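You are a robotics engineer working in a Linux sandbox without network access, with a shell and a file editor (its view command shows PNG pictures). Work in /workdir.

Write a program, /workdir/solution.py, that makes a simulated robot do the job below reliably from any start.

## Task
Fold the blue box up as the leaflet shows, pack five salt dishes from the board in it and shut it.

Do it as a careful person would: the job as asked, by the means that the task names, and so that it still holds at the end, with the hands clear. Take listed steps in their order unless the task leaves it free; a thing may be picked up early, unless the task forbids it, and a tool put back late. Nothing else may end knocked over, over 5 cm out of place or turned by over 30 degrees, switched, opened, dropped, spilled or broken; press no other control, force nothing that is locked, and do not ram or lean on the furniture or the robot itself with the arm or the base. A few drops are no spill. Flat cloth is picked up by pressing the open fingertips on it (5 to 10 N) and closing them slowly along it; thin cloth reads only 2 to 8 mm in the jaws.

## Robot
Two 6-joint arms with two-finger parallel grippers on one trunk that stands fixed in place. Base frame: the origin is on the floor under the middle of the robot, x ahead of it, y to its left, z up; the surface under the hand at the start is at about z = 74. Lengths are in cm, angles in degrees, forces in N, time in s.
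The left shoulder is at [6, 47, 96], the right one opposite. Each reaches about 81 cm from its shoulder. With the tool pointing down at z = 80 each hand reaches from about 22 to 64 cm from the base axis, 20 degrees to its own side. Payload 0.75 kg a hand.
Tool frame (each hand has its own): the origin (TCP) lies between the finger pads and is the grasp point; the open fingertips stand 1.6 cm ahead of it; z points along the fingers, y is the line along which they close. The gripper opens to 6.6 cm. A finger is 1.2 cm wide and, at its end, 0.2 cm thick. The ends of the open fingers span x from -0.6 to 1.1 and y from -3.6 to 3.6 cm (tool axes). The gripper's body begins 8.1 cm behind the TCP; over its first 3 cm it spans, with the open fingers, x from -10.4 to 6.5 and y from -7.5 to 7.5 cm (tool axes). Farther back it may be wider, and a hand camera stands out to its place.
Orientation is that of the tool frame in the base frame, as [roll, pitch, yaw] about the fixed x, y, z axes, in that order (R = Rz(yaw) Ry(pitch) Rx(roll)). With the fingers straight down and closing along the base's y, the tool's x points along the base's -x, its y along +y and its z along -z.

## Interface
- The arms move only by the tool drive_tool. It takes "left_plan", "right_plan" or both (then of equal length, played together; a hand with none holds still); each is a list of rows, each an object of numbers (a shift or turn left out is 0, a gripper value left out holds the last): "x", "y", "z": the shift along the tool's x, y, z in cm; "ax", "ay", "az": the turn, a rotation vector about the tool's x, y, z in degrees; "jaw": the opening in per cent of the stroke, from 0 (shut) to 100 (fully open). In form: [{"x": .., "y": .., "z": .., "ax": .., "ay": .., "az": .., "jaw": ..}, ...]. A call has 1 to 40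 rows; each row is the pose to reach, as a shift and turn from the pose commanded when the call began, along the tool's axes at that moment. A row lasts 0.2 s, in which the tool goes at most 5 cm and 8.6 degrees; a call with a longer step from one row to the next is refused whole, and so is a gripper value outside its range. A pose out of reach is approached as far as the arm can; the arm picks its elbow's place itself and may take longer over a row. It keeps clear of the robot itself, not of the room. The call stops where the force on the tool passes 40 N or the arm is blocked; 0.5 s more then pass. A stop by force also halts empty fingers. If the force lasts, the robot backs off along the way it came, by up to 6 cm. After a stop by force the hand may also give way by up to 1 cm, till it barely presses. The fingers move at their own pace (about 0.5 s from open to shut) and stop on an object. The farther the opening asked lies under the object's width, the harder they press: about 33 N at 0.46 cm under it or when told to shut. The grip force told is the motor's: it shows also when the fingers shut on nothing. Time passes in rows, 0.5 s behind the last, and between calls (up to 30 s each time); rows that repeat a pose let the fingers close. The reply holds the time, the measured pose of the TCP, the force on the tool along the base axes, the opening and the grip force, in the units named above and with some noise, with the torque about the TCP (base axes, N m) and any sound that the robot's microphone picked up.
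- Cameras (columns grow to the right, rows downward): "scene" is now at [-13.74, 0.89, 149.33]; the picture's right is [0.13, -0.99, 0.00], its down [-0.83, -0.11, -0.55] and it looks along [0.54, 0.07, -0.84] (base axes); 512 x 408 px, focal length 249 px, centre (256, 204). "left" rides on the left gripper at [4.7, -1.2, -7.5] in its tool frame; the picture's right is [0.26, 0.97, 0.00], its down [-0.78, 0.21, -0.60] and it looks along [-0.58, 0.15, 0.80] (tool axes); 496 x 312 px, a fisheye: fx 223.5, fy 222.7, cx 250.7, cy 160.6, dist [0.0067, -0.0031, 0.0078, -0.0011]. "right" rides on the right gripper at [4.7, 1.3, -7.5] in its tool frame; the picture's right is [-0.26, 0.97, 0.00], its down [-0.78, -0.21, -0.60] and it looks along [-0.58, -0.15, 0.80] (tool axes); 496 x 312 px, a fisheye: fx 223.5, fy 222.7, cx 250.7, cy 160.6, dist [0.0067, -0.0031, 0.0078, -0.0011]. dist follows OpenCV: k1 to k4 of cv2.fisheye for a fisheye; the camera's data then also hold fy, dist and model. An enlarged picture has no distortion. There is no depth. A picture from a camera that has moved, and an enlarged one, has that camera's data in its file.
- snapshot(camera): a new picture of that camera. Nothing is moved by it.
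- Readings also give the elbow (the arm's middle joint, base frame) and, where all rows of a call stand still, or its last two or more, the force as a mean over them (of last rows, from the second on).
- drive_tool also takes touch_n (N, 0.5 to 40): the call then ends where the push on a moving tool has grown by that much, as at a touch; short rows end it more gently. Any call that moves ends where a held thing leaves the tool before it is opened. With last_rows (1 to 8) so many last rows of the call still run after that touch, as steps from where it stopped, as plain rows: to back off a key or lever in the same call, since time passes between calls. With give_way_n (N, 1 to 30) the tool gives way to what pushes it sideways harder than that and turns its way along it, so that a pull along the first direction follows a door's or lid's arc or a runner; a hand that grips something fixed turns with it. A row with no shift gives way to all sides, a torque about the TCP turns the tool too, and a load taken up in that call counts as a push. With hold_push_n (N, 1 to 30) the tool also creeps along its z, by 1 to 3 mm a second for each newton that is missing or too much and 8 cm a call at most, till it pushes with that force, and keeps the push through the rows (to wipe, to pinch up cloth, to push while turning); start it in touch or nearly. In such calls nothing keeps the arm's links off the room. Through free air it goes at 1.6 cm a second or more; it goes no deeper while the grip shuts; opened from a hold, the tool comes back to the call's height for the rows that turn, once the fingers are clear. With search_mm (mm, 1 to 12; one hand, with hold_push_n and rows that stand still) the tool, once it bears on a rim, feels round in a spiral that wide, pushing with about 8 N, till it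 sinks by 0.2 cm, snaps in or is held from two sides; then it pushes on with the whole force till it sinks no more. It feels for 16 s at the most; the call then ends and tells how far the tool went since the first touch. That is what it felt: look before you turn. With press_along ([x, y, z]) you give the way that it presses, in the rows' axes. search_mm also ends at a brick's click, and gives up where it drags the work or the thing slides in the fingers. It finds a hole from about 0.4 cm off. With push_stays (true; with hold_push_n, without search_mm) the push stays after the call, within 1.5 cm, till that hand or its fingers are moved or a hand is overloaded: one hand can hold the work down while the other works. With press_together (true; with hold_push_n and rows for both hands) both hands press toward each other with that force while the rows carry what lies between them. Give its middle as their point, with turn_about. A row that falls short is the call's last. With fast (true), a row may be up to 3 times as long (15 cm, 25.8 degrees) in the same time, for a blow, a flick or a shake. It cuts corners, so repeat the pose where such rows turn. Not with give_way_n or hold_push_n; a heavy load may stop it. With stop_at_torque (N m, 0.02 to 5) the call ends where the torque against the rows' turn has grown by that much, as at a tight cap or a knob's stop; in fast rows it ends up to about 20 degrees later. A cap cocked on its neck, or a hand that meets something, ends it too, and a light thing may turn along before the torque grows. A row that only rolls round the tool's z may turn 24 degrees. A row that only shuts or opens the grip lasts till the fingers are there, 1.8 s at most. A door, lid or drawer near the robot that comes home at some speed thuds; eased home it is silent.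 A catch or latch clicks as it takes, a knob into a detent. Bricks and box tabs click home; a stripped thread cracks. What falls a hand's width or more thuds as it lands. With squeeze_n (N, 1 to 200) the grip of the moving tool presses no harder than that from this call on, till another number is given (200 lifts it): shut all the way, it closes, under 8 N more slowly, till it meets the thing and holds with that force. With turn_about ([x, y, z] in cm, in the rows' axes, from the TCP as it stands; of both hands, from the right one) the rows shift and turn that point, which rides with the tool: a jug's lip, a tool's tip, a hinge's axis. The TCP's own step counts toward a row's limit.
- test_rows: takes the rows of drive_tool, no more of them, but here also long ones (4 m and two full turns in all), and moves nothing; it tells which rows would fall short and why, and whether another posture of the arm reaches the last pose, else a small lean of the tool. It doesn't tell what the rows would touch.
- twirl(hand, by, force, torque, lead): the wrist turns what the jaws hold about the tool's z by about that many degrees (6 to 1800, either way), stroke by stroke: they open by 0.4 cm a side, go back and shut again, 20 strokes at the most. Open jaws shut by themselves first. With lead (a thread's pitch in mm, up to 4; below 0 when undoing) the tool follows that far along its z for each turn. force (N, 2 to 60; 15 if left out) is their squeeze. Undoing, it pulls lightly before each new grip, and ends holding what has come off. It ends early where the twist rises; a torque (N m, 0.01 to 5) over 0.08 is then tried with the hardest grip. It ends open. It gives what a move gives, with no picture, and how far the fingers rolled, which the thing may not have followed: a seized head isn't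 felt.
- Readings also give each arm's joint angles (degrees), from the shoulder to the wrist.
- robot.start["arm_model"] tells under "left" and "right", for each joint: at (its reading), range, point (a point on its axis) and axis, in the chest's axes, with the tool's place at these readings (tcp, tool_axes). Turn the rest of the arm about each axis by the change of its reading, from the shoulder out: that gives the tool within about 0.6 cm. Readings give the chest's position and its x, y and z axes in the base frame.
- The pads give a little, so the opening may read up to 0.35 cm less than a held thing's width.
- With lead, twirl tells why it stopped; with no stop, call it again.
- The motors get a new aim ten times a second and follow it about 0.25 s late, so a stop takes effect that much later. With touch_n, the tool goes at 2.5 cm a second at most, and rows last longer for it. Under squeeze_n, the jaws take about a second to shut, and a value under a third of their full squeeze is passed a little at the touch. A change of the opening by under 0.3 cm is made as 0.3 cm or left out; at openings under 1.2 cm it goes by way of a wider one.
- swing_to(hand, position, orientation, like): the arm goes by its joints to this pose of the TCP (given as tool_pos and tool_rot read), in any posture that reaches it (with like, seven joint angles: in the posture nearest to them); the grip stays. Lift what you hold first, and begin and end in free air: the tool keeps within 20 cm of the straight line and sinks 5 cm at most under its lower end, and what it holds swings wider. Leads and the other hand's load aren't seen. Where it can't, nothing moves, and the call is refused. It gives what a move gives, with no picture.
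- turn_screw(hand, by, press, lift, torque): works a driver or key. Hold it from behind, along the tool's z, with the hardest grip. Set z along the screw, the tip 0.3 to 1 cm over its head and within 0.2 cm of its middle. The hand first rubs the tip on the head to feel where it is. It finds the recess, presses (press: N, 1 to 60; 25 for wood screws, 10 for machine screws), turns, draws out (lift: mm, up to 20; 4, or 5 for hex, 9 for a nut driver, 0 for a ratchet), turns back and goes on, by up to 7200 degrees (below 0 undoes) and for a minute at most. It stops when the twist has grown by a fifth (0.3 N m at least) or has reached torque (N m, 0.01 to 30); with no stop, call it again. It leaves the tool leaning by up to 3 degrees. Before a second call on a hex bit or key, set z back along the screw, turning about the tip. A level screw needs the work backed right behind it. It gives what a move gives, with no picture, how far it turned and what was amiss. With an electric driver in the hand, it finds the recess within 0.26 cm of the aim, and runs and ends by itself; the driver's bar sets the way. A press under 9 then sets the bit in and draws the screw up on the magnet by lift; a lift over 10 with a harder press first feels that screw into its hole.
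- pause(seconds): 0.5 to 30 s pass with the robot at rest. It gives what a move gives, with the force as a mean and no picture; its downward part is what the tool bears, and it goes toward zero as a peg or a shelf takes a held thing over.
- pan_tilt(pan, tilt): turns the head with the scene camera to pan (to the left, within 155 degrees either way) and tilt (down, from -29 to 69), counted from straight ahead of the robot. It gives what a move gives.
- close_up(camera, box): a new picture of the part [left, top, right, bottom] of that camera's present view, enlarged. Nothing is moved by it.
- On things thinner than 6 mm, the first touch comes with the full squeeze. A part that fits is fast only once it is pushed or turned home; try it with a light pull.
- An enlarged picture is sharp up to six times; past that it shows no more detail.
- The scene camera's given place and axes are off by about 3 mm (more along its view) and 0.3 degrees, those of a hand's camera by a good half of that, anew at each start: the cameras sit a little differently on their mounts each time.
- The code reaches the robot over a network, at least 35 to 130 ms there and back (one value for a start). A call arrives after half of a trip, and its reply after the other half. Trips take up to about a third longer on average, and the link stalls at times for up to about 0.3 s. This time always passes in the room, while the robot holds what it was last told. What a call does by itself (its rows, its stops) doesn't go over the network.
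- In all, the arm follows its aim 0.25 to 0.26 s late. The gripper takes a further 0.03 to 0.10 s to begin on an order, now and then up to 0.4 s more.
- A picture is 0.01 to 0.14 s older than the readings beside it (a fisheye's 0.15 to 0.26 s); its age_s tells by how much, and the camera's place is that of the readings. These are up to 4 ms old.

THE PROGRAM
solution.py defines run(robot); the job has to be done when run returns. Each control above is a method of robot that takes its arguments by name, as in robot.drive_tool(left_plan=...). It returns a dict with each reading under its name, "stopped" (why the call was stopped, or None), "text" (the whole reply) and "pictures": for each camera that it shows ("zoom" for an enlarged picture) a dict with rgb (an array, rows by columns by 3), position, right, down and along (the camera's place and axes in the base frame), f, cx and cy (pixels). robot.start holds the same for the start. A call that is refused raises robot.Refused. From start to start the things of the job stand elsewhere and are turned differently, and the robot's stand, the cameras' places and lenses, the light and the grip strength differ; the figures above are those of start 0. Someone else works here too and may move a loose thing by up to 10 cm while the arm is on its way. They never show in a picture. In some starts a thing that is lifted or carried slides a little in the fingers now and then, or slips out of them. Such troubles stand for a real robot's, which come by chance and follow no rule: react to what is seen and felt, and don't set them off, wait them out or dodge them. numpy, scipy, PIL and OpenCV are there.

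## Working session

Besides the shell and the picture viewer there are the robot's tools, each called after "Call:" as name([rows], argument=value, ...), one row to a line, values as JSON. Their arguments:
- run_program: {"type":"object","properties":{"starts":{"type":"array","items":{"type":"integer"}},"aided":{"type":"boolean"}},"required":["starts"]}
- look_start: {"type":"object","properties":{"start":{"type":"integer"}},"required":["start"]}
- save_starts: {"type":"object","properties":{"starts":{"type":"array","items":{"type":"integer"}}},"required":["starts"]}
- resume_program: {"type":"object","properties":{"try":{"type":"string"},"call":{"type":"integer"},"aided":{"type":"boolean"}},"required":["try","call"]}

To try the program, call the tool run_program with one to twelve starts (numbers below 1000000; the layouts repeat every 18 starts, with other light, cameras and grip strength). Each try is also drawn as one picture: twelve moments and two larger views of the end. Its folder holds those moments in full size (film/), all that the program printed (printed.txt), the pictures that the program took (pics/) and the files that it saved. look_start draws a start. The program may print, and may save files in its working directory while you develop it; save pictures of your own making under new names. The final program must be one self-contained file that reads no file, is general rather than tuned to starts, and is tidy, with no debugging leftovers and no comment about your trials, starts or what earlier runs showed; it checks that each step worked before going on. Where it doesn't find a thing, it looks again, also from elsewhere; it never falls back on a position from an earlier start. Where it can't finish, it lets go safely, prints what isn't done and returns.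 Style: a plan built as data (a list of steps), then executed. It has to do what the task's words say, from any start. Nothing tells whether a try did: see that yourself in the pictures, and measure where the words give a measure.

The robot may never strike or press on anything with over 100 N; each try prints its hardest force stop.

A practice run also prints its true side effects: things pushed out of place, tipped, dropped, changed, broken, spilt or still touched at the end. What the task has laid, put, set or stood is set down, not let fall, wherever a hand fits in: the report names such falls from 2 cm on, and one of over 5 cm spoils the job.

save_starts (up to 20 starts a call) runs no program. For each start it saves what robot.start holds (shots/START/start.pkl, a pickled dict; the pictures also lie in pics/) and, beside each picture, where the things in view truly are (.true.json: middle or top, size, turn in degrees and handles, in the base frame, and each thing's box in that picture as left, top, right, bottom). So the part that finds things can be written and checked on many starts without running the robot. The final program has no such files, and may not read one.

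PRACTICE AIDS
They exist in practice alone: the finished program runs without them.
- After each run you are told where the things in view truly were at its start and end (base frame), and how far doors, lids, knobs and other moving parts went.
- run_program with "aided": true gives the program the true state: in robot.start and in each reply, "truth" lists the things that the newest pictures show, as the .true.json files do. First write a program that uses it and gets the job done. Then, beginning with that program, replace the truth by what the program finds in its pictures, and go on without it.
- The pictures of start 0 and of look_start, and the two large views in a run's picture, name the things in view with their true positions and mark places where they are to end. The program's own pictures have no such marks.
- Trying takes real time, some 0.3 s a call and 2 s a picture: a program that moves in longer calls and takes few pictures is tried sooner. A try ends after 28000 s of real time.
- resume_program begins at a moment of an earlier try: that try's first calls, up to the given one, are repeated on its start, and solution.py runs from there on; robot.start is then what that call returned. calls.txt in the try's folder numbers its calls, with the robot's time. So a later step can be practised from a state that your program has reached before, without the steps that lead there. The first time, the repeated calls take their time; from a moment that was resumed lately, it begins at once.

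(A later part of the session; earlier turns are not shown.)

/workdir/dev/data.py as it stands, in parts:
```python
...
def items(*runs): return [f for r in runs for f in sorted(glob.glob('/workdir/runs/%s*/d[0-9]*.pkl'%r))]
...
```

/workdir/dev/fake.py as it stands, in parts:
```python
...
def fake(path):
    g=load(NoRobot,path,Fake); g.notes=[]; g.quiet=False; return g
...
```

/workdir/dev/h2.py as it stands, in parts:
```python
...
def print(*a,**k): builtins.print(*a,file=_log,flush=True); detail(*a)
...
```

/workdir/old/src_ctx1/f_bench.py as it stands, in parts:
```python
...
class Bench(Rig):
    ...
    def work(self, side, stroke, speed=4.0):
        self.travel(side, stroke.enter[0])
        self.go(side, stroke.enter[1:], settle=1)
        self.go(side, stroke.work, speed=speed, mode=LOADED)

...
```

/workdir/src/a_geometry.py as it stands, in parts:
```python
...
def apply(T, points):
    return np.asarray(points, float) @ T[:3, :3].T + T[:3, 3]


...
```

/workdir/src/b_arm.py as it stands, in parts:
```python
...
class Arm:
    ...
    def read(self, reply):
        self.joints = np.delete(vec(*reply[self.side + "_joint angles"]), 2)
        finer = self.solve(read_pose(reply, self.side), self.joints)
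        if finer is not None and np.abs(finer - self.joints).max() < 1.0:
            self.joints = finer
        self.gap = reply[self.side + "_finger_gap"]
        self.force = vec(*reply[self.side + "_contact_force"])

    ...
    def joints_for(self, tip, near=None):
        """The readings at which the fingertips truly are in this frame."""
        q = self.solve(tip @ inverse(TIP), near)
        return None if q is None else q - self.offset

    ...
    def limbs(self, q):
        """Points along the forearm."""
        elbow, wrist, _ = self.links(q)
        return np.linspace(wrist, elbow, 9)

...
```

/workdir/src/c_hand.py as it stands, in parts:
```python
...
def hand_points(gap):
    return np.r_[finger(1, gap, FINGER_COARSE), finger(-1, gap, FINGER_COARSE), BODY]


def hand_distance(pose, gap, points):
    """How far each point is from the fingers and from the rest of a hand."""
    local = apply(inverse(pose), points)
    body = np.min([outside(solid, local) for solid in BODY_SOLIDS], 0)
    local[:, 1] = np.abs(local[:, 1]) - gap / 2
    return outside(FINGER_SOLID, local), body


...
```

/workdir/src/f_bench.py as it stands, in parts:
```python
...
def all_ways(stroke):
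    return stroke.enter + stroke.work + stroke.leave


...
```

```bash
cd /workdir; export OMP_NUM_THREADS=1 OPENBLAS_NUM_THREADS=1; cat > dev/t_gap2.py <<'EOF'
exec(open('/workdir/dev/fake.py').read())
h2.ARM_GUARD=0.0
def near(g,side,ways,oway):
    a,o=g.arms[side],g.arms[OTHER[side]]
    qo=o.joints_for(oway.pose); out=[]
    for w in ways:
        q=a.joints_for(w.pose)
        for nm,(P,gap,L) in dict(work=(w.pose,w.gap,o.limbs(qo)),hold=(oway.pose,oway.gap,a.limbs(q))).items():
            L=np.linspace(L[0],L[-1],40)
            d=cdist(apply(P,hand_points(gap)),L); k,l=np.unravel_index(d.argmin(),d.shape)
            out.append((round(d.min(),1),nm,hand_points(gap)[k].round(0).tolist(),round(float(np.linalg.norm(L[l]-L[0])),1),round(float(np.min(hand_distance(P,gap,L))),1)))
    return [min(x for x in out if x[1]==nm) for nm in ('work','hold')]
import glob
for d in sorted(glob.glob('/workdir/runs/11[58]_start*')):
    r=os.path.basename(d)
    for st,fn,args in ((8,'fold_ear',('left','front')),(12,'roll_front',())):
        if not os.path.exists(d+'/s%02d.pkl'%st): continue
        g=fake(r+'/s%02d'%st); g.quiet=True
        def begin(side,make,variant,*a,**k):
            s=make(*variant); h=g.holding[OTHER[side]].work[0]
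            print(r,st,near(g,side,all_ways(s),h)); raise Spy
        g.begin=begin
        try: getattr(g,fn)(*args)
        except Spy: pass
EOF
python3 dev/t_gap2.py 2>&1 | sort -k2,2n -s | sed 's/np.float64//g'
```

```text
115_start54 8 [((7.4), 'work', [-12.0, 2.0, -15.0], 0.8, 5.6), ((13.9), 'hold', [-3.0, -3.0, -22.0], 0.0, 13.2)]
115_start55 8 [((10.8), 'work', [-12.0, -2.0, -15.0], 0.8, 10.3), ((14.7), 'hold', [-1.0, -3.0, -22.0], 0.0, 13.8)]
115_start56 8 [((13.9), 'work', [-12.0, -2.0, -15.0], 3.1, 11.1), ((17.7), 'hold', [-4.0, -8.0, -11.0], 0.0, 12.4)]
115_start57 8 [((9.8), 'work', [-12.0, -2.0, -15.0], 4.6, 8.4), ((16.2), 'hold', [-4.0, -8.0, -11.0], 0.0, 11.4)]
115_start58 8 [((7.9), 'work', [-12.0, -2.0, -15.0], 1.5, 7.5), ((13.9), 'hold', [-3.0, -3.0, -22.0], 0.0, 13.0)]
115_start59 8 [((12.2), 'work', [-12.0, -2.0, -15.0], 0.8, 9.5), ((16.6), 'hold', [-4.0, -8.0, -11.0], 0.0, 12.0)]
115_start61 8 [((7.7), 'work', [-12.0, -2.0, -15.0], 1.5, 7.3), ((13.8), 'hold', [-3.0, -3.0, -22.0], 0.0, 13.1)]
115_start63 8 [((6.6), 'work', [-12.0, -2.0, -15.0], 0.8, 6.1), ((12.3), 'hold', [-3.0, -3.0, -22.0], 0.0, 11.7)]
115_start64 8 [((6.2), 'work', [-12.0, -2.0, -15.0], 0.8, 5.8), ((11.9), 'hold', [-3.0, -3.0, -22.0], 0.0, 11.3)]
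115_start66 8 [((6.3), 'work', [-12.0, -2.0, -15.0], 0.8, 5.8), ((12.0), 'hold', [-3.0, -3.0, -22.0], 0.0, 11.5)]
115_start67 8 [((8.7), 'work', [-12.0, -2.0, -15.0], 1.5, 8.3), ((13.6), 'hold', [-1.0, -3.0, -22.0], 0.0, 13.0)]
115_start70 8 [((4.6), 'work', [-12.0, -2.0, -15.0], 3.8, 4.0), ((11.2), 'hold', [-3.0, -3.0, -22.0], 0.0, 9.7)]
118_start54 8 [((10.7), 'work', [-12.0, -2.0, -15.0], 2.3, 8.6), ((17.2), 'hold', [-4.0, -8.0, -11.0], 0.0, 11.9)]
118_start55 8 [((10.7), 'work', [-12.0, -2.0, -15.0], 1.5, 9.8), ((14.7), 'hold', [-1.0, -3.0, -22.0], 0.0, 13.9)]
118_start59 8 [((11.8), 'work', [-12.0, -2.0, -15.0], 3.1, 8.7), ((16.6), 'hold', [-4.0, -8.0, -11.0], 0.0, 11.9)]
118_start70 8 [((4.7), 'work', [-12.0, -2.0, -15.0], 3.8, 4.0), ((11.3), 'hold', [-3.0, -3.0, -22.0], 0.0, 9.8)]
118_start71 8 [((7.6), 'work', [-12.0, -2.0, -15.0], 1.5, 7.0), ((13.1), 'hold', [-3.0, -3.0, -22.0], 0.0, 12.6)]
118_start72 8 [((7.6), 'work', [-12.0, -2.0, -15.0], 1.5, 7.4), ((13.9), 'hold', [-3.0, -3.0, -22.0], 0.0, 13.2)]
118_start73 8 [((11.0), 'work', [-12.0, -2.0, -15.0], 0.8, 10.3), ((14.7), 'hold', [-1.0, -3.0, -22.0], 0.0, 13.7)]
118_start74 8 [((13.6), 'work', [-12.0, -2.0, -15.0], 9.2, 10.3), ((17.7), 'hold', [-4.0, -8.0, -11.0], 0.0, 12.3)]
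118_start76 8 [((7.1), 'work', [-12.0, 2.0, -15.0], 0.0, 5.4), ((13.6), 'hold', [-3.0, -3.0, -22.0], 0.0, 12.6)]
118_start82 8 [((7.2), 'work', [-12.0, -2.0, -15.0], 1.5, 6.8), ((13.4), 'hold', [-3.0, -3.0, -22.0], 0.0, 12.5)]
118_start85 8 [((8.6), 'work', [-12.0, -2.0, -15.0], 2.3, 7.8), ((13.5), 'hold', [-1.0, -3.0, -22.0], 0.0, 12.9)]
118_start88 8 [((4.8), 'work', [-12.0, -2.0, -15.0], 3.8, 4.2), ((11.4), 'hold', [-3.0, -3.0, -22.0], 0.0, 9.9)]
115_start54 12 [((18.0), 'work', [3.0, -2.0, -22.0], 0.0, 14.5), ((5.7), 'hold', [-12.0, 2.0, -11.0], 0.0, 5.1)]
115_start55 12 [((18.8), 'work', [3.0, -3.0, -22.0], 0.0, 15.3), ((7.8), 'hold', [-12.0, 1.0, -11.0], 0.0, 7.2)]
115_start56 12 [((22.1), 'work', [3.0, 2.0, -22.0], 0.0, 18.4), ((7.8), 'hold', [-12.0, 0.0, -11.0], 0.0, 6.9)]
115_start57 12 [((20.3), 'work', [3.0, -3.0, -22.0], 0.0, 16.8), ((7.4), 'hold', [-12.0, 0.0, -11.0], 0.0, 6.6)]
115_start58 12 [((20.3), 'work', [3.0, -3.0, -22.0], 0.0, 16.7), ((7.5), 'hold', [-12.0, 0.0, -11.0], 0.0, 6.8)]
115_start59 12 [((19.1), 'work', [3.0, -3.0, -22.0], 0.0, 15.6), ((8.2), 'hold', [-12.0, -1.0, -11.0], 0.0, 8.1)]
115_start61 12 [((18.5), 'work', [3.0, -3.0, -22.0], 0.0, 14.9), ((6.7), 'hold', [-12.0, 1.0, -11.0], 0.0, 6.2)]
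115_start63 12 [((17.6), 'work', [3.0, -2.0, -22.0], 0.0, 14.0), ((7.1), 'hold', [-12.0, 0.0, -11.0], 0.0, 6.9)]
115_start64 12 [((19.5), 'work', [6.0, 3.0, -11.0], 0.0, 18.2), ((8.7), 'hold', [-12.0, -2.0, -11.0], 0.0, 8.4)]
115_start66 12 [((18.1), 'work', [3.0, -3.0, -22.0], 0.0, 14.6), ((7.3), 'hold', [-12.0, 0.0, -11.0], 0.0, 6.9)]
115_start67 12 [((18.6), 'work', [3.0, -3.0, -22.0], 0.0, 15.1), ((7.6), 'hold', [-12.0, -1.0, -11.0], 0.0, 7.5)]
115_start70 12 [((19.8), 'work', [6.0, 3.0, -11.0], 0.0, 18.3), ((7.9), 'hold', [-12.0, -2.0, -11.0], 0.0, 7.7)]
118_start54 12 [((19.8), 'work', [6.0, 3.0, -11.0], 0.0, 16.6), ((7.5), 'hold', [-12.0, -2.0, -11.0], 0.0, 7.0)]
118_start55 12 [((18.9), 'work', [3.0, -3.0, -22.0], 0.0, 15.3), ((7.8), 'hold', [-12.0, 1.0, -11.0], 0.0, 7.2)]
118_start59 12 [((19.2), 'work', [3.0, -3.0, -22.0], 0.0, 15.6), ((8.2), 'hold', [-12.0, 1.0, -11.0], 0.0, 7.8)]
118_start71 12 [((18.3), 'work', [3.0, -3.0, -22.0], 0.0, 14.8), ((7.7), 'hold', [-12.0, -1.0, -11.0], 0.0, 7.6)]
118_start72 12 [((19.7), 'work', [6.0, 3.0, -11.0], 0.0, 16.6), ((7.5), 'hold', [-12.0, 0.0, -11.0], 0.0, 6.5)]
118_start73 12 [((18.8), 'work', [3.0, -3.0, -22.0], 0.0, 15.2), ((7.9), 'hold', [-12.0, 1.0, -11.0], 0.0, 7.4)]
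118_start74 12 [((22.2), 'work', [3.0, -3.0, -22.0], 0.0, 18.6), ((7.8), 'hold', [-12.0, 0.0, -11.0], 0.0, 6.7)]
118_start76 12 [((20.2), 'work', [3.0, -3.0, -22.0], 0.0, 16.7), ((7.5), 'hold', [-12.0, -2.0, -11.0], 0.0, 7.4)]
118_start82 12 [((18.8), 'work', [6.0, 3.0, -11.0], 0.0, 17.4), ((8.6), 'hold', [-12.0, -2.0, -11.0], 0.0, 8.5)]
118_start85 12 [((18.7), 'work', [3.0, -3.0, -22.0], 0.0, 15.1), ((7.6), 'hold', [-12.0, 1.0, -11.0], 0.0, 7.0)]
```

```bash
cd /workdir; grep -n "other" src/g_folds* src/h_pack* src/i_plan* src/f_survey* src/e_watch* | head -30; cat src/g_folds* | sed -n 1,215p
```

```text
src/g_folds.py:143:        other = arm_cloud(self.arms["right"], all_ways(stroke))
src/g_folds.py:150:        variant = self.choose("left", pin, product(spots, (0, -25, 25, -50), (12, 24, 36), (0, 12, -12)), other)
src/g_folds.py:210:        """From a frame with shut fingers inside the front wall, the way with the other finger `spare` before it."""
src/g_folds.py:360:        other = arm_cloud(self.arms["right"], all_ways(stroke)[::2] + stroke.work[-1:])
src/g_folds.py:368:        self.press("left", rest(*self.choose("left", rest, product((0, 90, -90), (0, -5, 5, -9, 9), (25, 40), (0, -25, 25)), other)), 12.0)
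src/g_folds.py:394:        """One finger on the lid's outer face, the other behind the back wall as soon as it gets there.
src/g_folds.py:414:        other = arm_cloud(self.arms["right"], all_ways(lowering(*variant))[::2])
src/g_folds.py:438:        posture = self.choose("left", guiding, product((15, 25, 5, -10), (0, -4, -8), (-90, 90), (45, 52)), other)
src/h_pack.py:86:        """Free places in the box: those of the pattern, then others, the roomiest first."""
src/f_survey.py:84:        """As much of a wished length as the board can go that way and keep off the other things."""
src/f_survey.py:85:        others = cKDTree(np.r_[self.clutter, apply(self.leaflet, LEAFLET_POINTS)[::20], self.box.points()[0]][:, :2])
src/f_survey.py:87:        rooms = [others.query(apply(shifted(self.board, length * way), BOARD_POINTS)[:, :2])[0].min() for length in lengths]
src/f_survey.py:136:        """Poses that take the box past the other things to the free place nearest to a wished one."""
src/e_watch.py:59:        """See where the board lies, which dishes are in the box and where the others stand."""
FLAP = ("front", "top", "inner")
# x and z of the fingertip on the inner wall, and the hand's bank: to lever the tabs along, and to stroke them down
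LEVERING = ((-4.1, 0.5, 22), (-4.4, 0.55, 30), (-4.75, 0.65, 37), (-5.1, 0.8, 40), (-5.5, 1.0, 41))
ROCKING = ((-5.4, 1.9, 2), (-5.45, 1.1, 32))


def settled(held):
    """The angle to which a crease springs back after it was held for some seconds."""
    return 0.635 * held - 7


class Folder(Surveyor):
    """The folds of the leaflet."""

    def floor_spots(self, side, xs, nearest):
        """Places on the floor for a holding hand, from `nearest` back toward its own side."""
        s = SIGN[side]
        return [(x, y) for y in np.arange(nearest, 9.1 * s, 1.5 * s) for x in xs]

    def drag(self, poses):
        """Slide the flat blank to a new place under two fingertips, which cannot turn it."""
        def slide(heading, lean):
            press = self.pressing(3.0, 0, heading, lean, 0, STROKE, [self.box], ("floor",))
            hold = inverse(self.box.pose) @ press.work[0].pose
            ways = [Way(pose @ hold, STROKE, box=Box(pose, self.box.angles)) for pose in poses]
            return press._replace(work=ways, leave=[self.above(ways[-1])])

        self.park("left")
        stroke = slide(*self.choose("right", slide, product((0, 30, 60, -30), (0, 12, 24))))
        self.press("right", stroke, 8.0)
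        pulls = 3.0 * unit(np.diff(np.array(poses)[:, :3, 3], axis=0)) - 8.0 * Z_AXIS
        self.go("right", [way._replace(force=pull) for way, pull in zip(stroke.work[1:], pulls)], speed=4, mode=PRESSING)
        self.holding["right"], self.box = None, stroke.work[-1].box
        self.go("right", stroke.leave, mode=PRESSING)

    def side_grip(self, x, lean):
        """The frame, in the box's axes, of fingers on both faces of the right side wall."""
        return inverse(self.box.pose) @ self.box.frames()["right side"] @ frame(
            rot((90, 0, 0)) @ hand(0, lean), (x, -HALF_Y - 1.2, CARD / 2))

    def carry(self, poses):
        """Take the box by a standing wall and slide it to a new place."""
        rolled = self.box.angles["inner"] > 70

        def slide(along, lean):
            grip = frame(hand(90, lean), (0.3 - HALF_X, along, 1.4)) if rolled else self.side_grip(along, lean)

            def way(pose, gap=0.0, back=0.0):
                return Way(pose @ grip @ frame(p=(0, 0, -back)), gap, box=Box(pose, self.box.angles))

            over, off = way(self.box.pose, 2.8, 3.8), way(poses[-1], 2.8, 3.8)
            return Stroke([self.above(over, 8), over, way(self.box.pose, 2.8)],
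                          [way(pose) for pose in poses],
                          [way(poses[-1], 2.8), off, self.above(off, 8)],
                          FLAP + ("right front ear",) if rolled else ("right side", "floor"))

        self.park("left")
        variants = product((-3, -7, 2), (5, 15, -5)) if rolled else product((0, 2), (0, -12, 12))
        self.perform("right", slide, self.choose("right", slide, variants), 0.5)
        self.box = Box(poses[-1], self.box.angles)

    def peel_side(self):
        """Slide a fingertip along the table against the right side's edge, and lift the edge by friction."""
        name = "right side"

        def edge(bank, x, lean, level=0.05):
            R = self.box.hand(0, lean, bank)

            def way(angle, off, up=0.0, push=0.0, down=0.0):
                box = self.box.folded({name: angle})
                panel = box.frames()[name]
                point = apply(panel, (x, -SIDE_TOP - off, level)) + up * Z_AXIS
                return Way(frame(R, point + R[:, 1] * STROKE / 2), STROKE, push * panel[:3, 1] - down * Z_AXIS, box)

            return Stroke([self.above(way(0, 0.5)), way(0, 0.5, 0.7)],
                          [way(0, 0.5), way(0, 0.5, down=5), way(0, 0.5, down=1.5), way(0, 0, down=1.5),
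                           way(0, -0.05, push=4, down=1.5), way(3, -0.08, push=4.5), way(7, -0.08, push=7)]
                          + [way(angle, -0.1, push=8) for angle in range(14, 43, 7)],
                          [way(42, 0), way(42, 1.3), self.above(way(42, 1.3), 5)],
                          (name, "right front ear", "right back ear"))

        variant = self.choose("right", edge, product((10, 13), (0, 3, -3), (0, -10, 10)))
        self.hold_for("right", edge(*variant), self.floor_spots("left", (0,), -1.0))
        stroke = self.begin("right", edge, variant)
        landed = self.go("right", stroke.work[:2], speed=2, mode=PRESSING)[2]
        stroke = edge(*variant, 0.06 + np.clip(landed, -0.25, 0.3))
        self.go("right", stroke.work[2:5], speed=1, mode=PRESSING)
        self.go("right", stroke.work[5:], speed=1.3, mode=PRESSING)
        self.wait(3)
        self.check("right")
        self.go("right", stroke.leave, speed=5, mode=PRESSING)

    def fold_side(self, side, peak=171, wait=8):
        """Bend a side wall well past where it is to stand, since it springs back."""
        s, name = SIGN[side], side + " side"

        def overbend(out, bank, heading, x, gap=2.4):
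            R, start = self.box.hand(heading, 0, -s * bank), self.box.angles[name]

            def way(angle, off=0.0):
                return self.finger_way(self.box.folded({name: angle}), name, (x, s * (HALF_Y + 3.0)), R, s, gap, off)

            first = way(start, 0.4)
            first = first._replace(pose=shifted(first.pose, out * s * self.box.pose[:3, 1]))
            back = [way(angle) for angle in np.linspace(peak, 0.58 * peak, 6)[1:]] + [way(0.5 * peak, 0.8)]
            return Stroke([self.above(first), first],
                          [way(start, 0.3)] + [way(t) for t in np.r_[start + 5:min(peak, 120):9, 120:peak:2, peak]],
                          back + [self.above(back[-1])], (name, side + " front ear", side + " back ear"))

        variant = self.choose(side, overbend, product((1.5, 1.05), (30, 24, 36), (0, -12, 12), (0, -3, 3)))
        self.hold_for(side, overbend(*variant), self.floor_spots(OTHER[side], (0,), 1.0 * s))
        self.perform(side, overbend, variant, wait)

    def fold_ear(self, side, end):
        """Pinch an ear from above and swing it in by the wrist, well past square."""
        s, e, name = SIGN[side], {"front": -1, "back": 1}[end], f"{side} {end} ear"
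        hold = {"left front ear": ([(17, 12.5), (15, 12.5)], ("lid", "left wing")),
                "left back ear": ([(-11, 8), (-8.5, 8)], FLAP)}.get(name, [self.floor_spots("left", (0,), 3.0)])

        def ear(peak, lean, heading):
            start, wall = self.box.angles[name], self.box.angles[side + " side"]
            spot, turn = (e * (EAR_X + 2.8), s * (HALF_Y + 2.0), CARD / 2), rot((-90 * s, 0, 0)) @ hand(heading, lean)

            def way(angle, gap=0.0):
                share = np.interp(angle - max(start, 0), (0, 30), (0, 1)) * (gap == 0)
                box = self.box.folded({name: angle, side + " side": wall + share * (90.5 - wall)})
                panel = box.frames()[name]
                return Way(frame(panel[:3, :3] @ turn, apply(panel, spot)), gap, -3.0 * share * Z_AXIS, box)

            around, done = way(start, 3.0), way(settled(peak), 2.0)
            return Stroke([self.above(around, 7.5), self.above(around, 4.8), around],
                          [way(t) for t in np.r_[start:peak:7, peak]],
                          [way(t) for t in np.linspace(peak, settled(peak), 7)[1:]] + [done, self.above(done, 7.5)],
                          (name, side + " side"))

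        peaks = (152, 144) if self.box.angles[name] > 40 else (152, 144, 125, 100)
        variant = self.choose("right", ear, product(peaks, (0, -12, 12), (0, 180)), enough=0.65)
        self.hold_for("right", ear(*variant), *hold)
        self.perform("right", ear, variant, 7)

    def pin_for(self, stroke, name, spots):
        """The left hand's shut fingertips hold a panel on the table, close to its crease."""
        other = arm_cloud(self.arms["right"], all_ways(stroke))
        boxes = [way.box for way in stroke.work[::-3]]

        def pin(spot, turn, lean, bank):
            heading = self.bearing("left", self.box.at(*spot, 0)) + turn
            return self.pressing(*spot, heading, lean, bank, 0.0, boxes, (name, "floor"))

        variant = self.choose("left", pin, product(spots, (0, -25, 25, -50), (12, 24, 36), (0, 12, -12)), other)
        self.press("left", pin(*variant), 16.0)

    def crease_by_lever(self, name):
        """Start a crease of the floor: the left hand pins the panel, the right one lifts the floor by the right side."""
        x, share, pins = {"left side": (2.5, 1.0, [(x, HALF_Y + 1.2) for x in (2, 0, 4)]),
                          "front": (2.8, 0.6, [(-HALF_X - 1.2, y) for y in (1, 4, 6, 9, 11)])}[name]

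        def lever(angle, lean):
            grip = self.side_grip(x, -lean)

            def way(tip, gap=0.0):
                box = self.box.tipped(name, tip)
                R = (self.box.tipped(name, share * tip).pose @ grip)[:3, :3]
                return Way(frame(R, box.at(*grip[:3, 3])), gap, box=box)

            around = way(0, 2.5)
            over = around._replace(pose=around.pose @ frame(p=(0, 0, -3.8)))
            return Stroke([self.above(over, 9), over, around], [way(t) for t in np.linspace(0, angle, 9)],
                          [around, over, self.above(over, 9)], ("right side", "floor"))

        variant = self.choose("right", lever, product((50, 44), (15, 5, -5, 25) if share < 1 else (0, -12, 12)))
        self.pin_for(lever(*variant), name, pins)
        stroke = self.begin("right", lever, variant, speed=6)
        self.pinch("right", stroke.work[0])
        self.go("right", stroke.work[1:], speed=6, mode=LOADED)
        self.wait(6)
        self.check("right")
        self.go("right", stroke.work[:3:-1], speed=10, mode=LOADED)
        self.let_go("left")
        self.go("right", stroke.work[3::-1], speed=8, mode=LOADED)
        self.go("right", stroke.leave, mode=PRESSING)

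    def lifting(self, wall, name, spot, reach, gives, R, touched):
        """A finger goes under a flap from the right and pushes a wall up against the ears."""
        start = self.box.angles[wall]

        def way(t, off=0.0):
            box = self.box.folded({wall: start + t * (90 - start)})
            box = box.folded({flap: box.angles[flap] + t * give for flap, give in gives.items()})
            return self.finger_way(box, name, spot, R, -1, off=off)

        def beside(way):
            return way._replace(pose=shifted(way.pose, -(spot[1] + reach + 1.3) * self.box.pose[:3, 1]))

        first, back = way(0, 0.3), [way(t) for t in (0.85, 0.7, 0.55)] + [way(0.4, 0.3)]
        return Stroke([self.above(beside(first), 9), beside(first)], [first] + [way(t) for t in np.linspace(0.08, 1, 10)],
                      back + [beside(back[-1]), self.above(beside(back[-1]), 11)], touched)

    def raise_front(self):
        def under_flap(x, heading, bank, lean):
            return self.lifting("front", "inner", (x, -11.3), 12.6, {"top": 7, "inner": 5},
                                self.box.hand(heading, lean, bank), FLAP)

        variant = self.choose("right", under_flap, [(x, heading, *tilt) for x, heading, tilt in product(
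            (-12.4, -11.5), (10, 25, 40), ((30, 0), (30, -12), (40, -12), (40, -24)))])
        self.hold_for("right", under_flap(*variant), self.floor_spots("left", (4.5, 2.5, 0.5), 3.0), ("back",))
        self.perform("right", under_flap, variant, 5)

    def straddling(self, pose, spare, box):
        """From a frame with shut fingers inside the front wall, the way with the other finger `spare` before it."""
        local = inverse(box.pose) @ pose
        wall = apply(inverse(local), [(-HALF_X - CARD / 2, local[1, 3], z) for z in (min(WALL, local[2, 3]), WALL + 0.2)])
        gap = (wall[:, 1] + 0.096 * np.minimum(wall[:, 2], 0)).max() + spare
        return Way(pose @ frame(p=(0, gap / 2, 0)), gap, box=box)
```

```bash
cd /workdir; sed -n 302,470p src/g_folds*; cat src/h_pack* src/i_plan*
```

```text
    def gripping(self, box, name, spot, slant=0.0, gap=0.0, down=0.0):
        """The fingers on both faces of a panel of the lid, pointing toward the back wall."""
        panel = box.frames()[name]
        return Way(frame(panel[:3, :3] @ rot_y(90) @ hand(90, 0, slant), apply(panel, (*spot, CARD / 2))),
                   gap, -down * Z_AXIS, box)

    def raise_back(self):
        """Pinch the lid's end and swing it up until the back wall meets the ears, then on over the box,
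        so that afterwards the lid stands upright by itself."""
        back, lid, depth = self.box.angles["back"], self.box.angles["lid"], 5.3

        def swing(peak, tilt, y, turn):
            def way(back, lid, slant=0.0, spare=0.0):
                gap = max(0.0, depth * (sind(-slant) - 0.096 * cosd(slant))) + 2 * spare
                way = self.gripping(self.box.folded({"back": back, "lid": lid}), "lid", (TUCK_END - depth, y), slant, gap)
                return way._replace(pose=way.pose @ frame(p=(0, spare - gap / 2, 0)))

            slant = min(0.0, back + lid + tilt - 90)
            around, done = way(back, lid, slant, 1.0), way(48, settled(peak), 0, 1.3)
            behind = around._replace(pose=shifted(around.pose, (depth + 1) * around.box.frames()["lid"][:3, 0]))
            return flipped(Stroke([self.above(behind, 12), behind, around],
                                  [way(angle, lid) for angle in np.linspace(back - slant, 90, 8)]
                                  + [way(90, angle, -5) for angle in np.linspace(lid + 6, peak, 9)],
                                  [way(90 - 42 * t, peak + t * (settled(peak) - peak)) for t in np.linspace(0.15, 1, 7)]
                                  + [done, self.above(done, 20)], ("lid", "tuck")), turn)

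        self.park("left")
        variant = self.choose("right", swing, product((68, 62), (60, 50, 40), (-2, -6, 3), (0, 180)), enough=0.6)
        self.perform("right", swing, variant, 8, speed=5)

    def fold_wing(self, side):
        """Pinch a wing of the lid from above and swing it in by the wrist."""
        s, name = SIGN[side], side + " wing"

        def swing(tilt, turn, peak=164):
            start, back = self.box.angles[name], self.box.angles["back"]

            def way(angle, gap=0.0):
                share = np.interp(angle - start, (0, 40), (0, 1))
                box = self.box.folded({name: angle, "back": back + 10 * share * (gap == 0), "tuck": min(0.0, 150 - 1.3 * angle)})
                way = self.gripping(box, name, (18.8, s * 15.15), 0, gap)
                return way._replace(pose=way.pose @ frame(rot_y(s * np.interp(angle, (70, 125), (tilt, 30)))))

            def over(way, up, before=0.0):
                return way._replace(pose=shifted(way.pose, way.box.frames()["lid"][:3, :3] @ (up, 0, before)))

            around, done = way(start, 3.0), way(settled(peak), 2.0)
            return flipped(Stroke([over(around, 2.5, 5 * cosd(min(start, 90)) + 2), over(around, 2.5), around],
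                                  [way(t) for t in np.r_[start:peak:7, peak]],
                                  [way(t) for t in np.linspace(peak, settled(peak), 7)[1:]] + [done, over(done, 2.5), over(done, 3, 4)],
                                  (name, "tuck", "lid")), turn)

        variant = self.choose("right", swing, product((30, 20, 10, 0), (90 - 90 * s, 90 + 90 * s)), enough=0.6)
        self.lean_on_front(swing(*variant))
        self.perform("right", swing, variant, 8)

    def lean_on_front(self, stroke):
        """The left hand's shut fingers press on the top of the front wall."""
        other = arm_cloud(self.arms["right"], all_ways(stroke)[::2] + stroke.work[-1:])
        boxes = [way.box for way in stroke.work[::-4]]

        def rest(spin, y, lean, turn):
            heading = self.bearing("left", self.box.at(-HALF_X, y, 0)) + turn
            return flipped(self.pressing(-HALF_X + 0.4 + 0.5 * cosd(heading), y, heading, lean, 0, 0.0, boxes, FLAP,
                                         WALL + 0.15), spin)

        self.press("left", rest(*self.choose("left", rest, product((0, 90, -90), (0, -5, 5, -9, 9), (25, 40), (0, -25, 25)), other)), 12.0)

    def fold_tuck(self):
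        """Pinch the lid's front flap and turn it inward, drawing the lid back to give the hand room."""
        def turning(shape, y, lean, turn):
            peak, low = shape
            back, lid, start = [self.box.angles[name] for name in ("back", "lid", "tuck")]

            def way(angle, share, gap=0.0, lead=0.0):
                share = 1 + share * (low / (back + lid) - 1)
                box = self.box.folded({"back": share * back, "lid": share * lid, "tuck": angle})
                way = self.gripping(box, "tuck", (LID_END + 0.9, y), -lead, gap)
                return way._replace(pose=way.pose @ frame(rot_y(-lean)))

            around, done = way(start, 0, 2.6), way(settled(peak), 0.4, 2.2)
            over, off = [way._replace(pose=way.pose @ frame(p=(0, 0, -4))) for way in (around, done)]
            return flipped(Stroke([self.above(over, 21), over, around],
                                  [way(start + t * (peak - start), t ** 2, 0, 5 * (t > 0)) for t in np.linspace(0, 1, 14)],
                                  [way(peak + t * (settled(peak) - peak), 1 - 0.6 * t) for t in np.linspace(0, 1, 7)[1:]]
                                  + [done, off], ("tuck", "lid")), turn)

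        variant = self.choose("right", turning, product(((115, 45), (115, 35), (115, 25), (105, 25)), (4, -4), (0, 15), (0, 180)))
        self.lean_on_front(turning(*variant))
        self.perform("right", turning, variant, 6, speed=6)

    def lid_way(self, back, lid, lean, turn, off=0.0):
        """One finger on the lid's outer face, the other behind the back wall as soon as it gets there.
        Until then the first one pushes near the hinge, so that the wall rises before the lid comes down."""
        box = self.box.folded({"back": back, "lid": lid})
        along, gap = np.interp(lid, (42, 60), (3.0, 5.7)), np.interp(lid, (42, 60), (4.8, STROKE))
        spot = apply(inverse(box.pose) @ box.frames()["lid"], (BEND_X + along, 0, -off))
        bank = np.degrees(np.arccos(np.clip((HALF_X + CARD / 2 - spot[0]) / gap, 0, 1)))
        R = hand(90, lean, min(bank, np.interp(back, (31, 60), (53, 58))))
        return Way(box.pose @ frame(R, spot - R[:, 1] * gap / 2) @ frame(rot_z(turn)), gap, box=box)

    def shut_lid(self):
        """The right hand brings the lid down and backs the hinge. The left one keeps the box from sliding
        and guides the flap in, whose spring then holds the lid."""
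        def lowering(lean, turn):
            shapes = list(np.linspace((31, 30), (90, 42), 9)) + [(90, 60), (90, 70)]
            first = self.lid_way(*shapes[0], lean, turn, 1.2)
            behind = first._replace(pose=first.pose @ frame(p=(0, 0, -3)))
            work = [self.lid_way(*shape, lean, turn) for shape in shapes]
            return Stroke([self.above(behind, 8), behind, first], work, [], ("lid", "back"))

        variant = self.choose("right", lowering, product((0, 15, -15), (0, 180)))
        other = arm_cloud(self.arms["right"], all_ways(lowering(*variant))[::2])

        def guiding(heading, y, spin, lean):
            def ways(*places):
                return [Way(frame(self.box.hand(heading, lean) @ rot_z(spin), self.box.at(x, y, z)), 0.0) for x, z in places]

            return Stroke(ways((-8.3, 7.5), (-7.6, 2.5), (-6.5, 2.5)),
                          ways((-8.3, 2.7), (-8.3, 6.9), (-6.9, 6.9), (-5.85, 6.5), (-5.15, 6.05), (-4.45, 5.9), (-4.7, 5.1)),
                          ways((-6.0, 5.3), (-7.6, 5.3), (-7.6, 2.5), (-6.5, 2.5)), ())

        def lower(lid, backing, most):
            """Press harder until the finger has come down as far as that angle takes it; tells what is missing."""
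            way = self.lid_way(90, lid, *variant)
            inward = way.box.frames()["lid"][:3, 2]
            for _ in range(4):
                force = push[0] * inward - backing * self.box.pose[:3, 0]
                missing = -self.go("right", [way._replace(force=force)], speed=2, mode=PRESSING) @ inward
                if missing < 0.12 or push[0] >= most:
                    break
                push[0] = min(most, push[0] + 1 + 5 * missing)
            self.note("lower", lid, round(missing, 2), round(push[0], 1))
            self.check("right")
            return missing

        posture = self.choose("left", guiding, product((15, 25, 5, -10), (0, -4, -8), (-90, 90), (45, 52)), other)
        guide = self.begin("left", guiding, posture, speed=5)
        work, sprung, push = self.begin("right", lowering, variant).work, self.box.angles, [2.0]
        work = [way._replace(force=-np.interp(way.box.angles["back"], (65, 90), (0, 5)) * self.box.pose[:3, 0]) for way in work]
        self.go("right", work[:6], speed=4, mode=LOADED)
        self.go("right", work[6:9], speed=3, mode=PRESSING)
        for backing in (3, 6, 1):
            lower(60, backing, 2)
            if lower(70, 1, 10) < 0.5:
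                break
            push[0] = 2.0
            self.go("right", [self.lid_way(88, 36, *variant), work[8]], speed=3, mode=PRESSING)
        else:
            raise Blocked("the lid's wings do not pass the ears")
        self.box = work[-1].box
        self.look()
        guide = guiding(*posture)
        self.go("left", guide.work[:3], speed=4, settle=1)
        self.go("left", guide.work[3:6], speed=3, settle=1)
        self.check("left")
        lower(75, 0, 12)
        self.go("left", guide.work[6:], speed=2, mode=LOADED)
        self.check("left")
        lower(80, 0, 12)
        self.go("left", guide.leave, speed=4)
        if lower(85, 0, 14) < 0.4:
            lower(91, 0, 14)
            self.wait(12)
        self.go("right", [self.above(self.lid_way(90, 90, *variant), 14)], speed=5, mode=PRESSING)
        self.go("left", guide.enter[::-1], mode=PRESSING)
        self.box = self.box.folded(dict(back=50, lid=46, tuck=sprung["tuck"]))
        self.wait(4)
# ---------------------------------------------------------------- the dishes

SLOTS = [(2.9, 8.4), (2.9, 0.0), (2.9, -8.4), (-1.3, 4.2), (-1.3, -4.2)]
SPARE_SLOTS = list(product((2.9, 1.5, 0.0, -1.6), np.arange(-9.1, 9.2, 0.7)))
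CARRY_HEIGHT = WALL + 2.4


class Packer(Folder):
    """Moves the dishes from the board into the box."""

    def dish_way(self, dish, heading, lean, gap):
        R = hand(heading, lean)
        return Way(frame(R, dish + 1.7 * Z_AXIS + 0.8 * R[:, 2]), gap, box=self.box)

    def lifted(self, way, dish):
        return way._replace(pose=shifted(way.pose, (self.table + CARRY_HEIGHT - dish[2]) * Z_AXIS))

    def taking(self, dish, heading, lean):
        around, held = self.dish_way(dish, heading, lean, STROKE), self.dish_way(dish, heading, lean, 2 * DISH_RADIUS)
        over = self.above(around._replace(pose=around.pose @ frame(p=(0, 0, -4))), 8.5)
        return Stroke([over, self.above(around, 5), around], [held, self.lifted(held, dish)], [], ("floor",))

    def setting(self, start, target, heading, lean):
        held, free = self.dish_way(target, heading, lean, 2 * DISH_RADIUS), self.dish_way(target, heading, lean, 5.1)
        over = self.lifted(held, target)
        return Stroke([over._replace(pose=blend(start.pose, over.pose, t)) for t in np.linspace(0, 1, 9)[1:]], [held],
                      [free, self.above(free, 8.5)], ("floor",))

    def transfer_for(self, side, dish, target):
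        """Lean and headings with which a hand can take a dish to a place, upright all the way; None if there are none."""
        self.take_stock(without=dish)

        def headings(point, turns):
            way = point - self.arms[side].shoulder
            return [(np.degrees(np.arctan2(way[1], way[0])) + turn,) for turn in turns]

        for lean in (0, 14, 26, 34, 41):
            def take(heading):
                return self.taking(dish, heading, lean)

            def put(heading):
                return self.setting(take(first).work[-1], target, heading, lean)

            try:
                first, = self.choose(side, take, headings(dish, (0, 25, -25, 50, -50)), enough=0.6, least=0.4)
                last, = self.choose(side, put, headings(target, (0, -20, 20, -40, 40, -65, 65)), enough=0.6, least=0.4)
                return lean, first, last
            except Cramped:
                pass

    def transfer(self, side, dish, target, lean, first, last):
        """Move a dish to a place, given as a function since the box may shift meanwhile."""
        arm = self.arms[side]
        self.park(OTHER[side])
        self.take_stock()
        self.approach(side, self.taking(dish, first, lean).enter[0])
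        seen = [each for each in self.dishes_in(self.hand_view(side)) if np.linalg.norm(each - dish) < 1.5]
        if not seen:
            raise Moved("a dish is not where it was seen")
        take = self.taking(seen[0], first, lean)

        def move_held(ways, speed):
            self.note("gap", round(arm.gap, 2))
            if not 3.4 < arm.gap < 5.0:
                raise Blocked("a dish is not held")
            return self.go(side, [way._replace(gap=3.2) for way in ways], speed=speed, settle=1)

        def putting():
            return self.setting(take.work[-1], target(), last, lean)

        self.go(side, take.enter, speed=6, settle=1)
        self.go(side, [take.work[0]._replace(gap=3.2)], mode=PRESSING, dwell=3)
        try:
            move_held(take.work[1:], 4)
            move_held(putting().enter, 8)
            if not self.box_stays() or move_held(putting().enter[-1:] + putting().work, 4)[2] > 0.8:
                raise Blocked("a dish cannot be set down in its place")
        except Trouble:
            move_held([self.above(self.here(side), take.work[1].pose[2, 3] - self.table), *take.work[::-1]], 4)
            raise
        self.go(side, putting().leave[:1], mode=PRESSING, dwell=2)
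        self.go(side, putting().leave[1:], speed=8)
        self.park(side)

    def free_slots(self):
        """Free places in the box: those of the pattern, then others, the roomiest first."""
        def distance(slot):
            return min([np.linalg.norm(dish[:2] - slot) for dish in self.packed], default=np.inf)

        spare = sorted(SPARE_SLOTS, key=lambda slot: -min(distance(slot), 6.0))
        return [vec(*slot, CARD) for slot in SLOTS + spare if distance(slot) > 2 * DISH_RADIUS + 0.6]

    def relay_spots(self):
        """Free places on the board or the table that lie well for both arms, the best first."""
        taken, spots = cKDTree(np.r_[self.box.points()[0], self.loose][:, :2]), []
        for x, y in sorted(product(range(24, 46, 2), range(-4, 20, 2)), key=lambda p: np.hypot(p[0] - 30, 1.5 * p[1] - 3)):
            beyond = (np.abs(apply(inverse(self.board), (x, y, 0))[:2]) - BOARD_SIZE[:2] / 2).max()
            if taken.query((x, y))[0] > 6 and not -2.6 < beyond < 4:
                spots.append(vec(x, y, self.board[2, 3] if beyond < 0 else self.table))
        return spots

    def pack_dish(self):
        """Take one dish into the box; where neither hand reaches both, the left one first brings it nearer."""
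        self.park_both()
        self.count_dishes()
        dishes = sorted(self.loose, key=lambda dish: np.linalg.norm(dish - self.arms["right"].shoulder))
        for slot in self.free_slots()[:12]:
            for side, dish in product(SIDES, dishes):
                how = self.transfer_for(side, dish, self.box.at(*slot))
                if how:
                    return self.transfer(side, dish, lambda: self.box.at(*slot), *how)
            for spot in self.relay_spots()[:6]:
                if self.transfer_for("right", spot, self.box.at(*slot)):
                    for dish in dishes:
                        how = self.transfer_for("left", dish, spot)
                        if how:
                            return self.transfer("left", dish, lambda: spot, *how)
        raise Cramped("no hand reaches both a dish and a free place in the box")
# ---------------------------------------------------------------- the plan

FLAT_PLACE = Place(vec(34.0, -17.0, 0), vec(2, 2, 9), 1.6)
OPEN_PLACE = Place(vec(35.0, -17.0, 2), vec(2, 2, 9), 1.6)
EAR_PLACE = Place(vec(36.0, -20.0, -31), vec(2, 3, 4), 1.6)
FRONT_PLACE = Place(vec(35.8, -15.0, 8), vec(1, 3, 6), 1.0)
BACK_PLACE = Place(vec(35.5, -20.5, -66), vec(2, 3, 4), 1.5)
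LID_PLACE = Place(vec(35.5, -13.5, -88), vec(1.5, 2, 6), 1.5)
PACK_PLACE = Place(vec(35.5, -14.0, -88), vec(1.5, 2, 6), 1.5)

# What a step is called, where the box must be for it, what does it, the angles it should leave, the measures it must,
# the angles that it locks for good, how often it is tried again, and whether it is done even after giving up.
Step = namedtuple("Step", "name place action expect need locks tries tidying", defaults=({}, {}, {}, 4, False))
TRAY = {"front": 89, "top": 88, "inner": 91, "left side": 90.5, "right side": 91, "left front ear": 89, "right front ear": 89}


def side_step(side):
    return Step(f"stand the {side} side wall up", OPEN_PLACE, ("fold_side", side),
                {side + " side": 96, side + " front ear": -44, side + " back ear": -44}, {side + " side": (84, 115)})


def ear_step(side, end, place=OPEN_PLACE):
    name = f"{side} {end} ear"
    return Step(f"turn the {name} in", place, ("fold_ear", side, end), {name: 84, side + " side": 91}, {name: (79, 115)})


def wing_step(side):
    name = side + " wing"
    return Step(f"fold the lid's {name}", LID_PLACE, ("fold_wing", side), {name: 89}, {name: (83, 115)})


PLAN = [
    Step("push the board aside", None, ("push_board", "right", "board_aside"), need={"board_aside": (0, 2)}, tries=2),
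    Step("lift the right side wall's edge", FLAT_PLACE, ("peel_side",), {"right side": 20}, {"right side": (11, 115)}),
    Step("raise the right side wall", FLAT_PLACE, ("fold_side", "right", 105, 3), {"right side": 58}, {"right side": (42, 115)}),
    Step("start the left side wall's crease", OPEN_PLACE, ("crease_by_lever", "left side"), {"left side": 20}, {"left side": (11, 115)}),
    side_step("left"),
    side_step("right"),
    ear_step("right", "back"),
    ear_step("right", "front"),
    ear_step("left", "front"),
    ear_step("left", "back", EAR_PLACE),
    Step("start the front wall's crease", FRONT_PLACE, ("crease_by_lever", "front"), {"front": 21}, {"front": (11, 100)}),
    Step("raise the front wall", FRONT_PLACE, ("raise_front",), {"front": 48}, {"front": (38, 100)}),
    Step("roll the inner wall into its slots", FRONT_PLACE, ("roll_front",), dict(front=90, top=82, inner=98),
         dict(front=(84, 100), inner=(70, 115)), locks=TRAY),
    Step("start the back wall's crease", FRONT_PLACE, ("crease_back",), {"back": 17}, {"back": (9, 100)}),
    Step("raise the back wall", BACK_PLACE, ("raise_back",), dict(back=46, lid=33), dict(back=(32, 100), lid=(25, 70))),
    wing_step("right"),
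    wing_step("left"),
    Step("fold the lid's flap", LID_PLACE, ("fold_tuck",), dict(back=31, lid=32, tuck=67), {"tuck": (48, 85)}),
    *[Step(f"pack dish {count}", PACK_PLACE, ("pack_dish",), need={"dishes": (count, DISH_COUNT)}, tries=6)
      for count in range(1, DISH_COUNT + 1)],
    Step("shut the lid", PACK_PLACE, ("shut_lid",), dict(back=88, lid=93, tuck=86), dict(back=(82, 96), lid=(85, 102))),
    Step("push the board back", None, ("push_board", "left", "board_back"), need={"board_back": (0, 1)}, tidying=True),
]


class Job(Packer):
    """Carries the plan out."""

    place = None

    def measure(self, name):
        if name in self.box.angles:
            return self.box.angles[name]
        return len(self.packed) if name == "dishes" else np.linalg.norm(getattr(self, name)())

    def meets(self, need):
        return all(low <= self.measure(name) <= high for name, (low, high) in need.items())

    def bring_to(self, place, leeway):
        """Move the box to the best free place, unless it lies within some centimetres of it."""
        standing = self.box.angles["right side"] > 40
        for _ in range(3 if place else 0):
            poses = self.way_to(place, standing)
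            distance, angle = apart(self.box.pose, poses[-1])
            if distance < leeway and angle < 3.5 * leeway:
                return
            (self.carry if standing else self.drag)(poses)
            self.look()
            leeway = 2.0

    def carry_out(self, step):
        leeway, reason = 2.0 if step.place is not self.place else 4.0, "it does not stay as it should"
        self.place, self.caution = step.place, 0.0
        for _ in range(step.tries + 1):
            if self.meets(step.need):
                break
            expect = step.expect
            try:
                self.bring_to(step.place, leeway)
                getattr(self, step.action[0])(*step.action[1:])
            except (Moved, Cramped) as trouble:
                leeway, reason = 0.7, trouble
                self.note("trouble", trouble)
                continue
            except Blocked as trouble:
                reason, self.caution = trouble, self.caution + 0.3
                expect = {name: self.box.angles[name] for name in expect}
                self.note("trouble", trouble)
                self.back_off()
                self.look(expect)
                self.park_both()
            self.look(expect)
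            if "dishes" in step.need:
                self.count_dishes()
        if not self.meets(step.need):
            raise Trouble(reason)
        self.box, self.locked = self.box.folded(step.locks), [*self.locked, *step.locks]

    def attempt(self, name, action, *arguments):
        """Whether something could be done; if not, the hands let go and the reason is told."""
        try:
            action(*arguments)
            return True
        except (Trouble, self.robot.Refused) as trouble:
            print(f"Could not {name}: {trouble}.")
        self.back_off()
        return False

    def work_through(self, plan):
        """Do the steps in their order. Once one has failed, only tidy up, and tell what is left."""
        if not (self.attempt("find the box", self.find_blank_and_calibrate) and self.attempt("find the dishes", self.survey)):
            return print("Nothing is done.")
        undone = []
        for step in plan:
            if (undone and not step.tidying) or not self.attempt(step.name, self.carry_out, step):
                undone.append(step.name)
        self.attempt("take the hands away", self.park_both)
        print("Not done: " + "; ".join(undone) if undone else "The box is folded, packed and shut.")


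def run(robot):
    Job(robot).work_through(PLAN)
```

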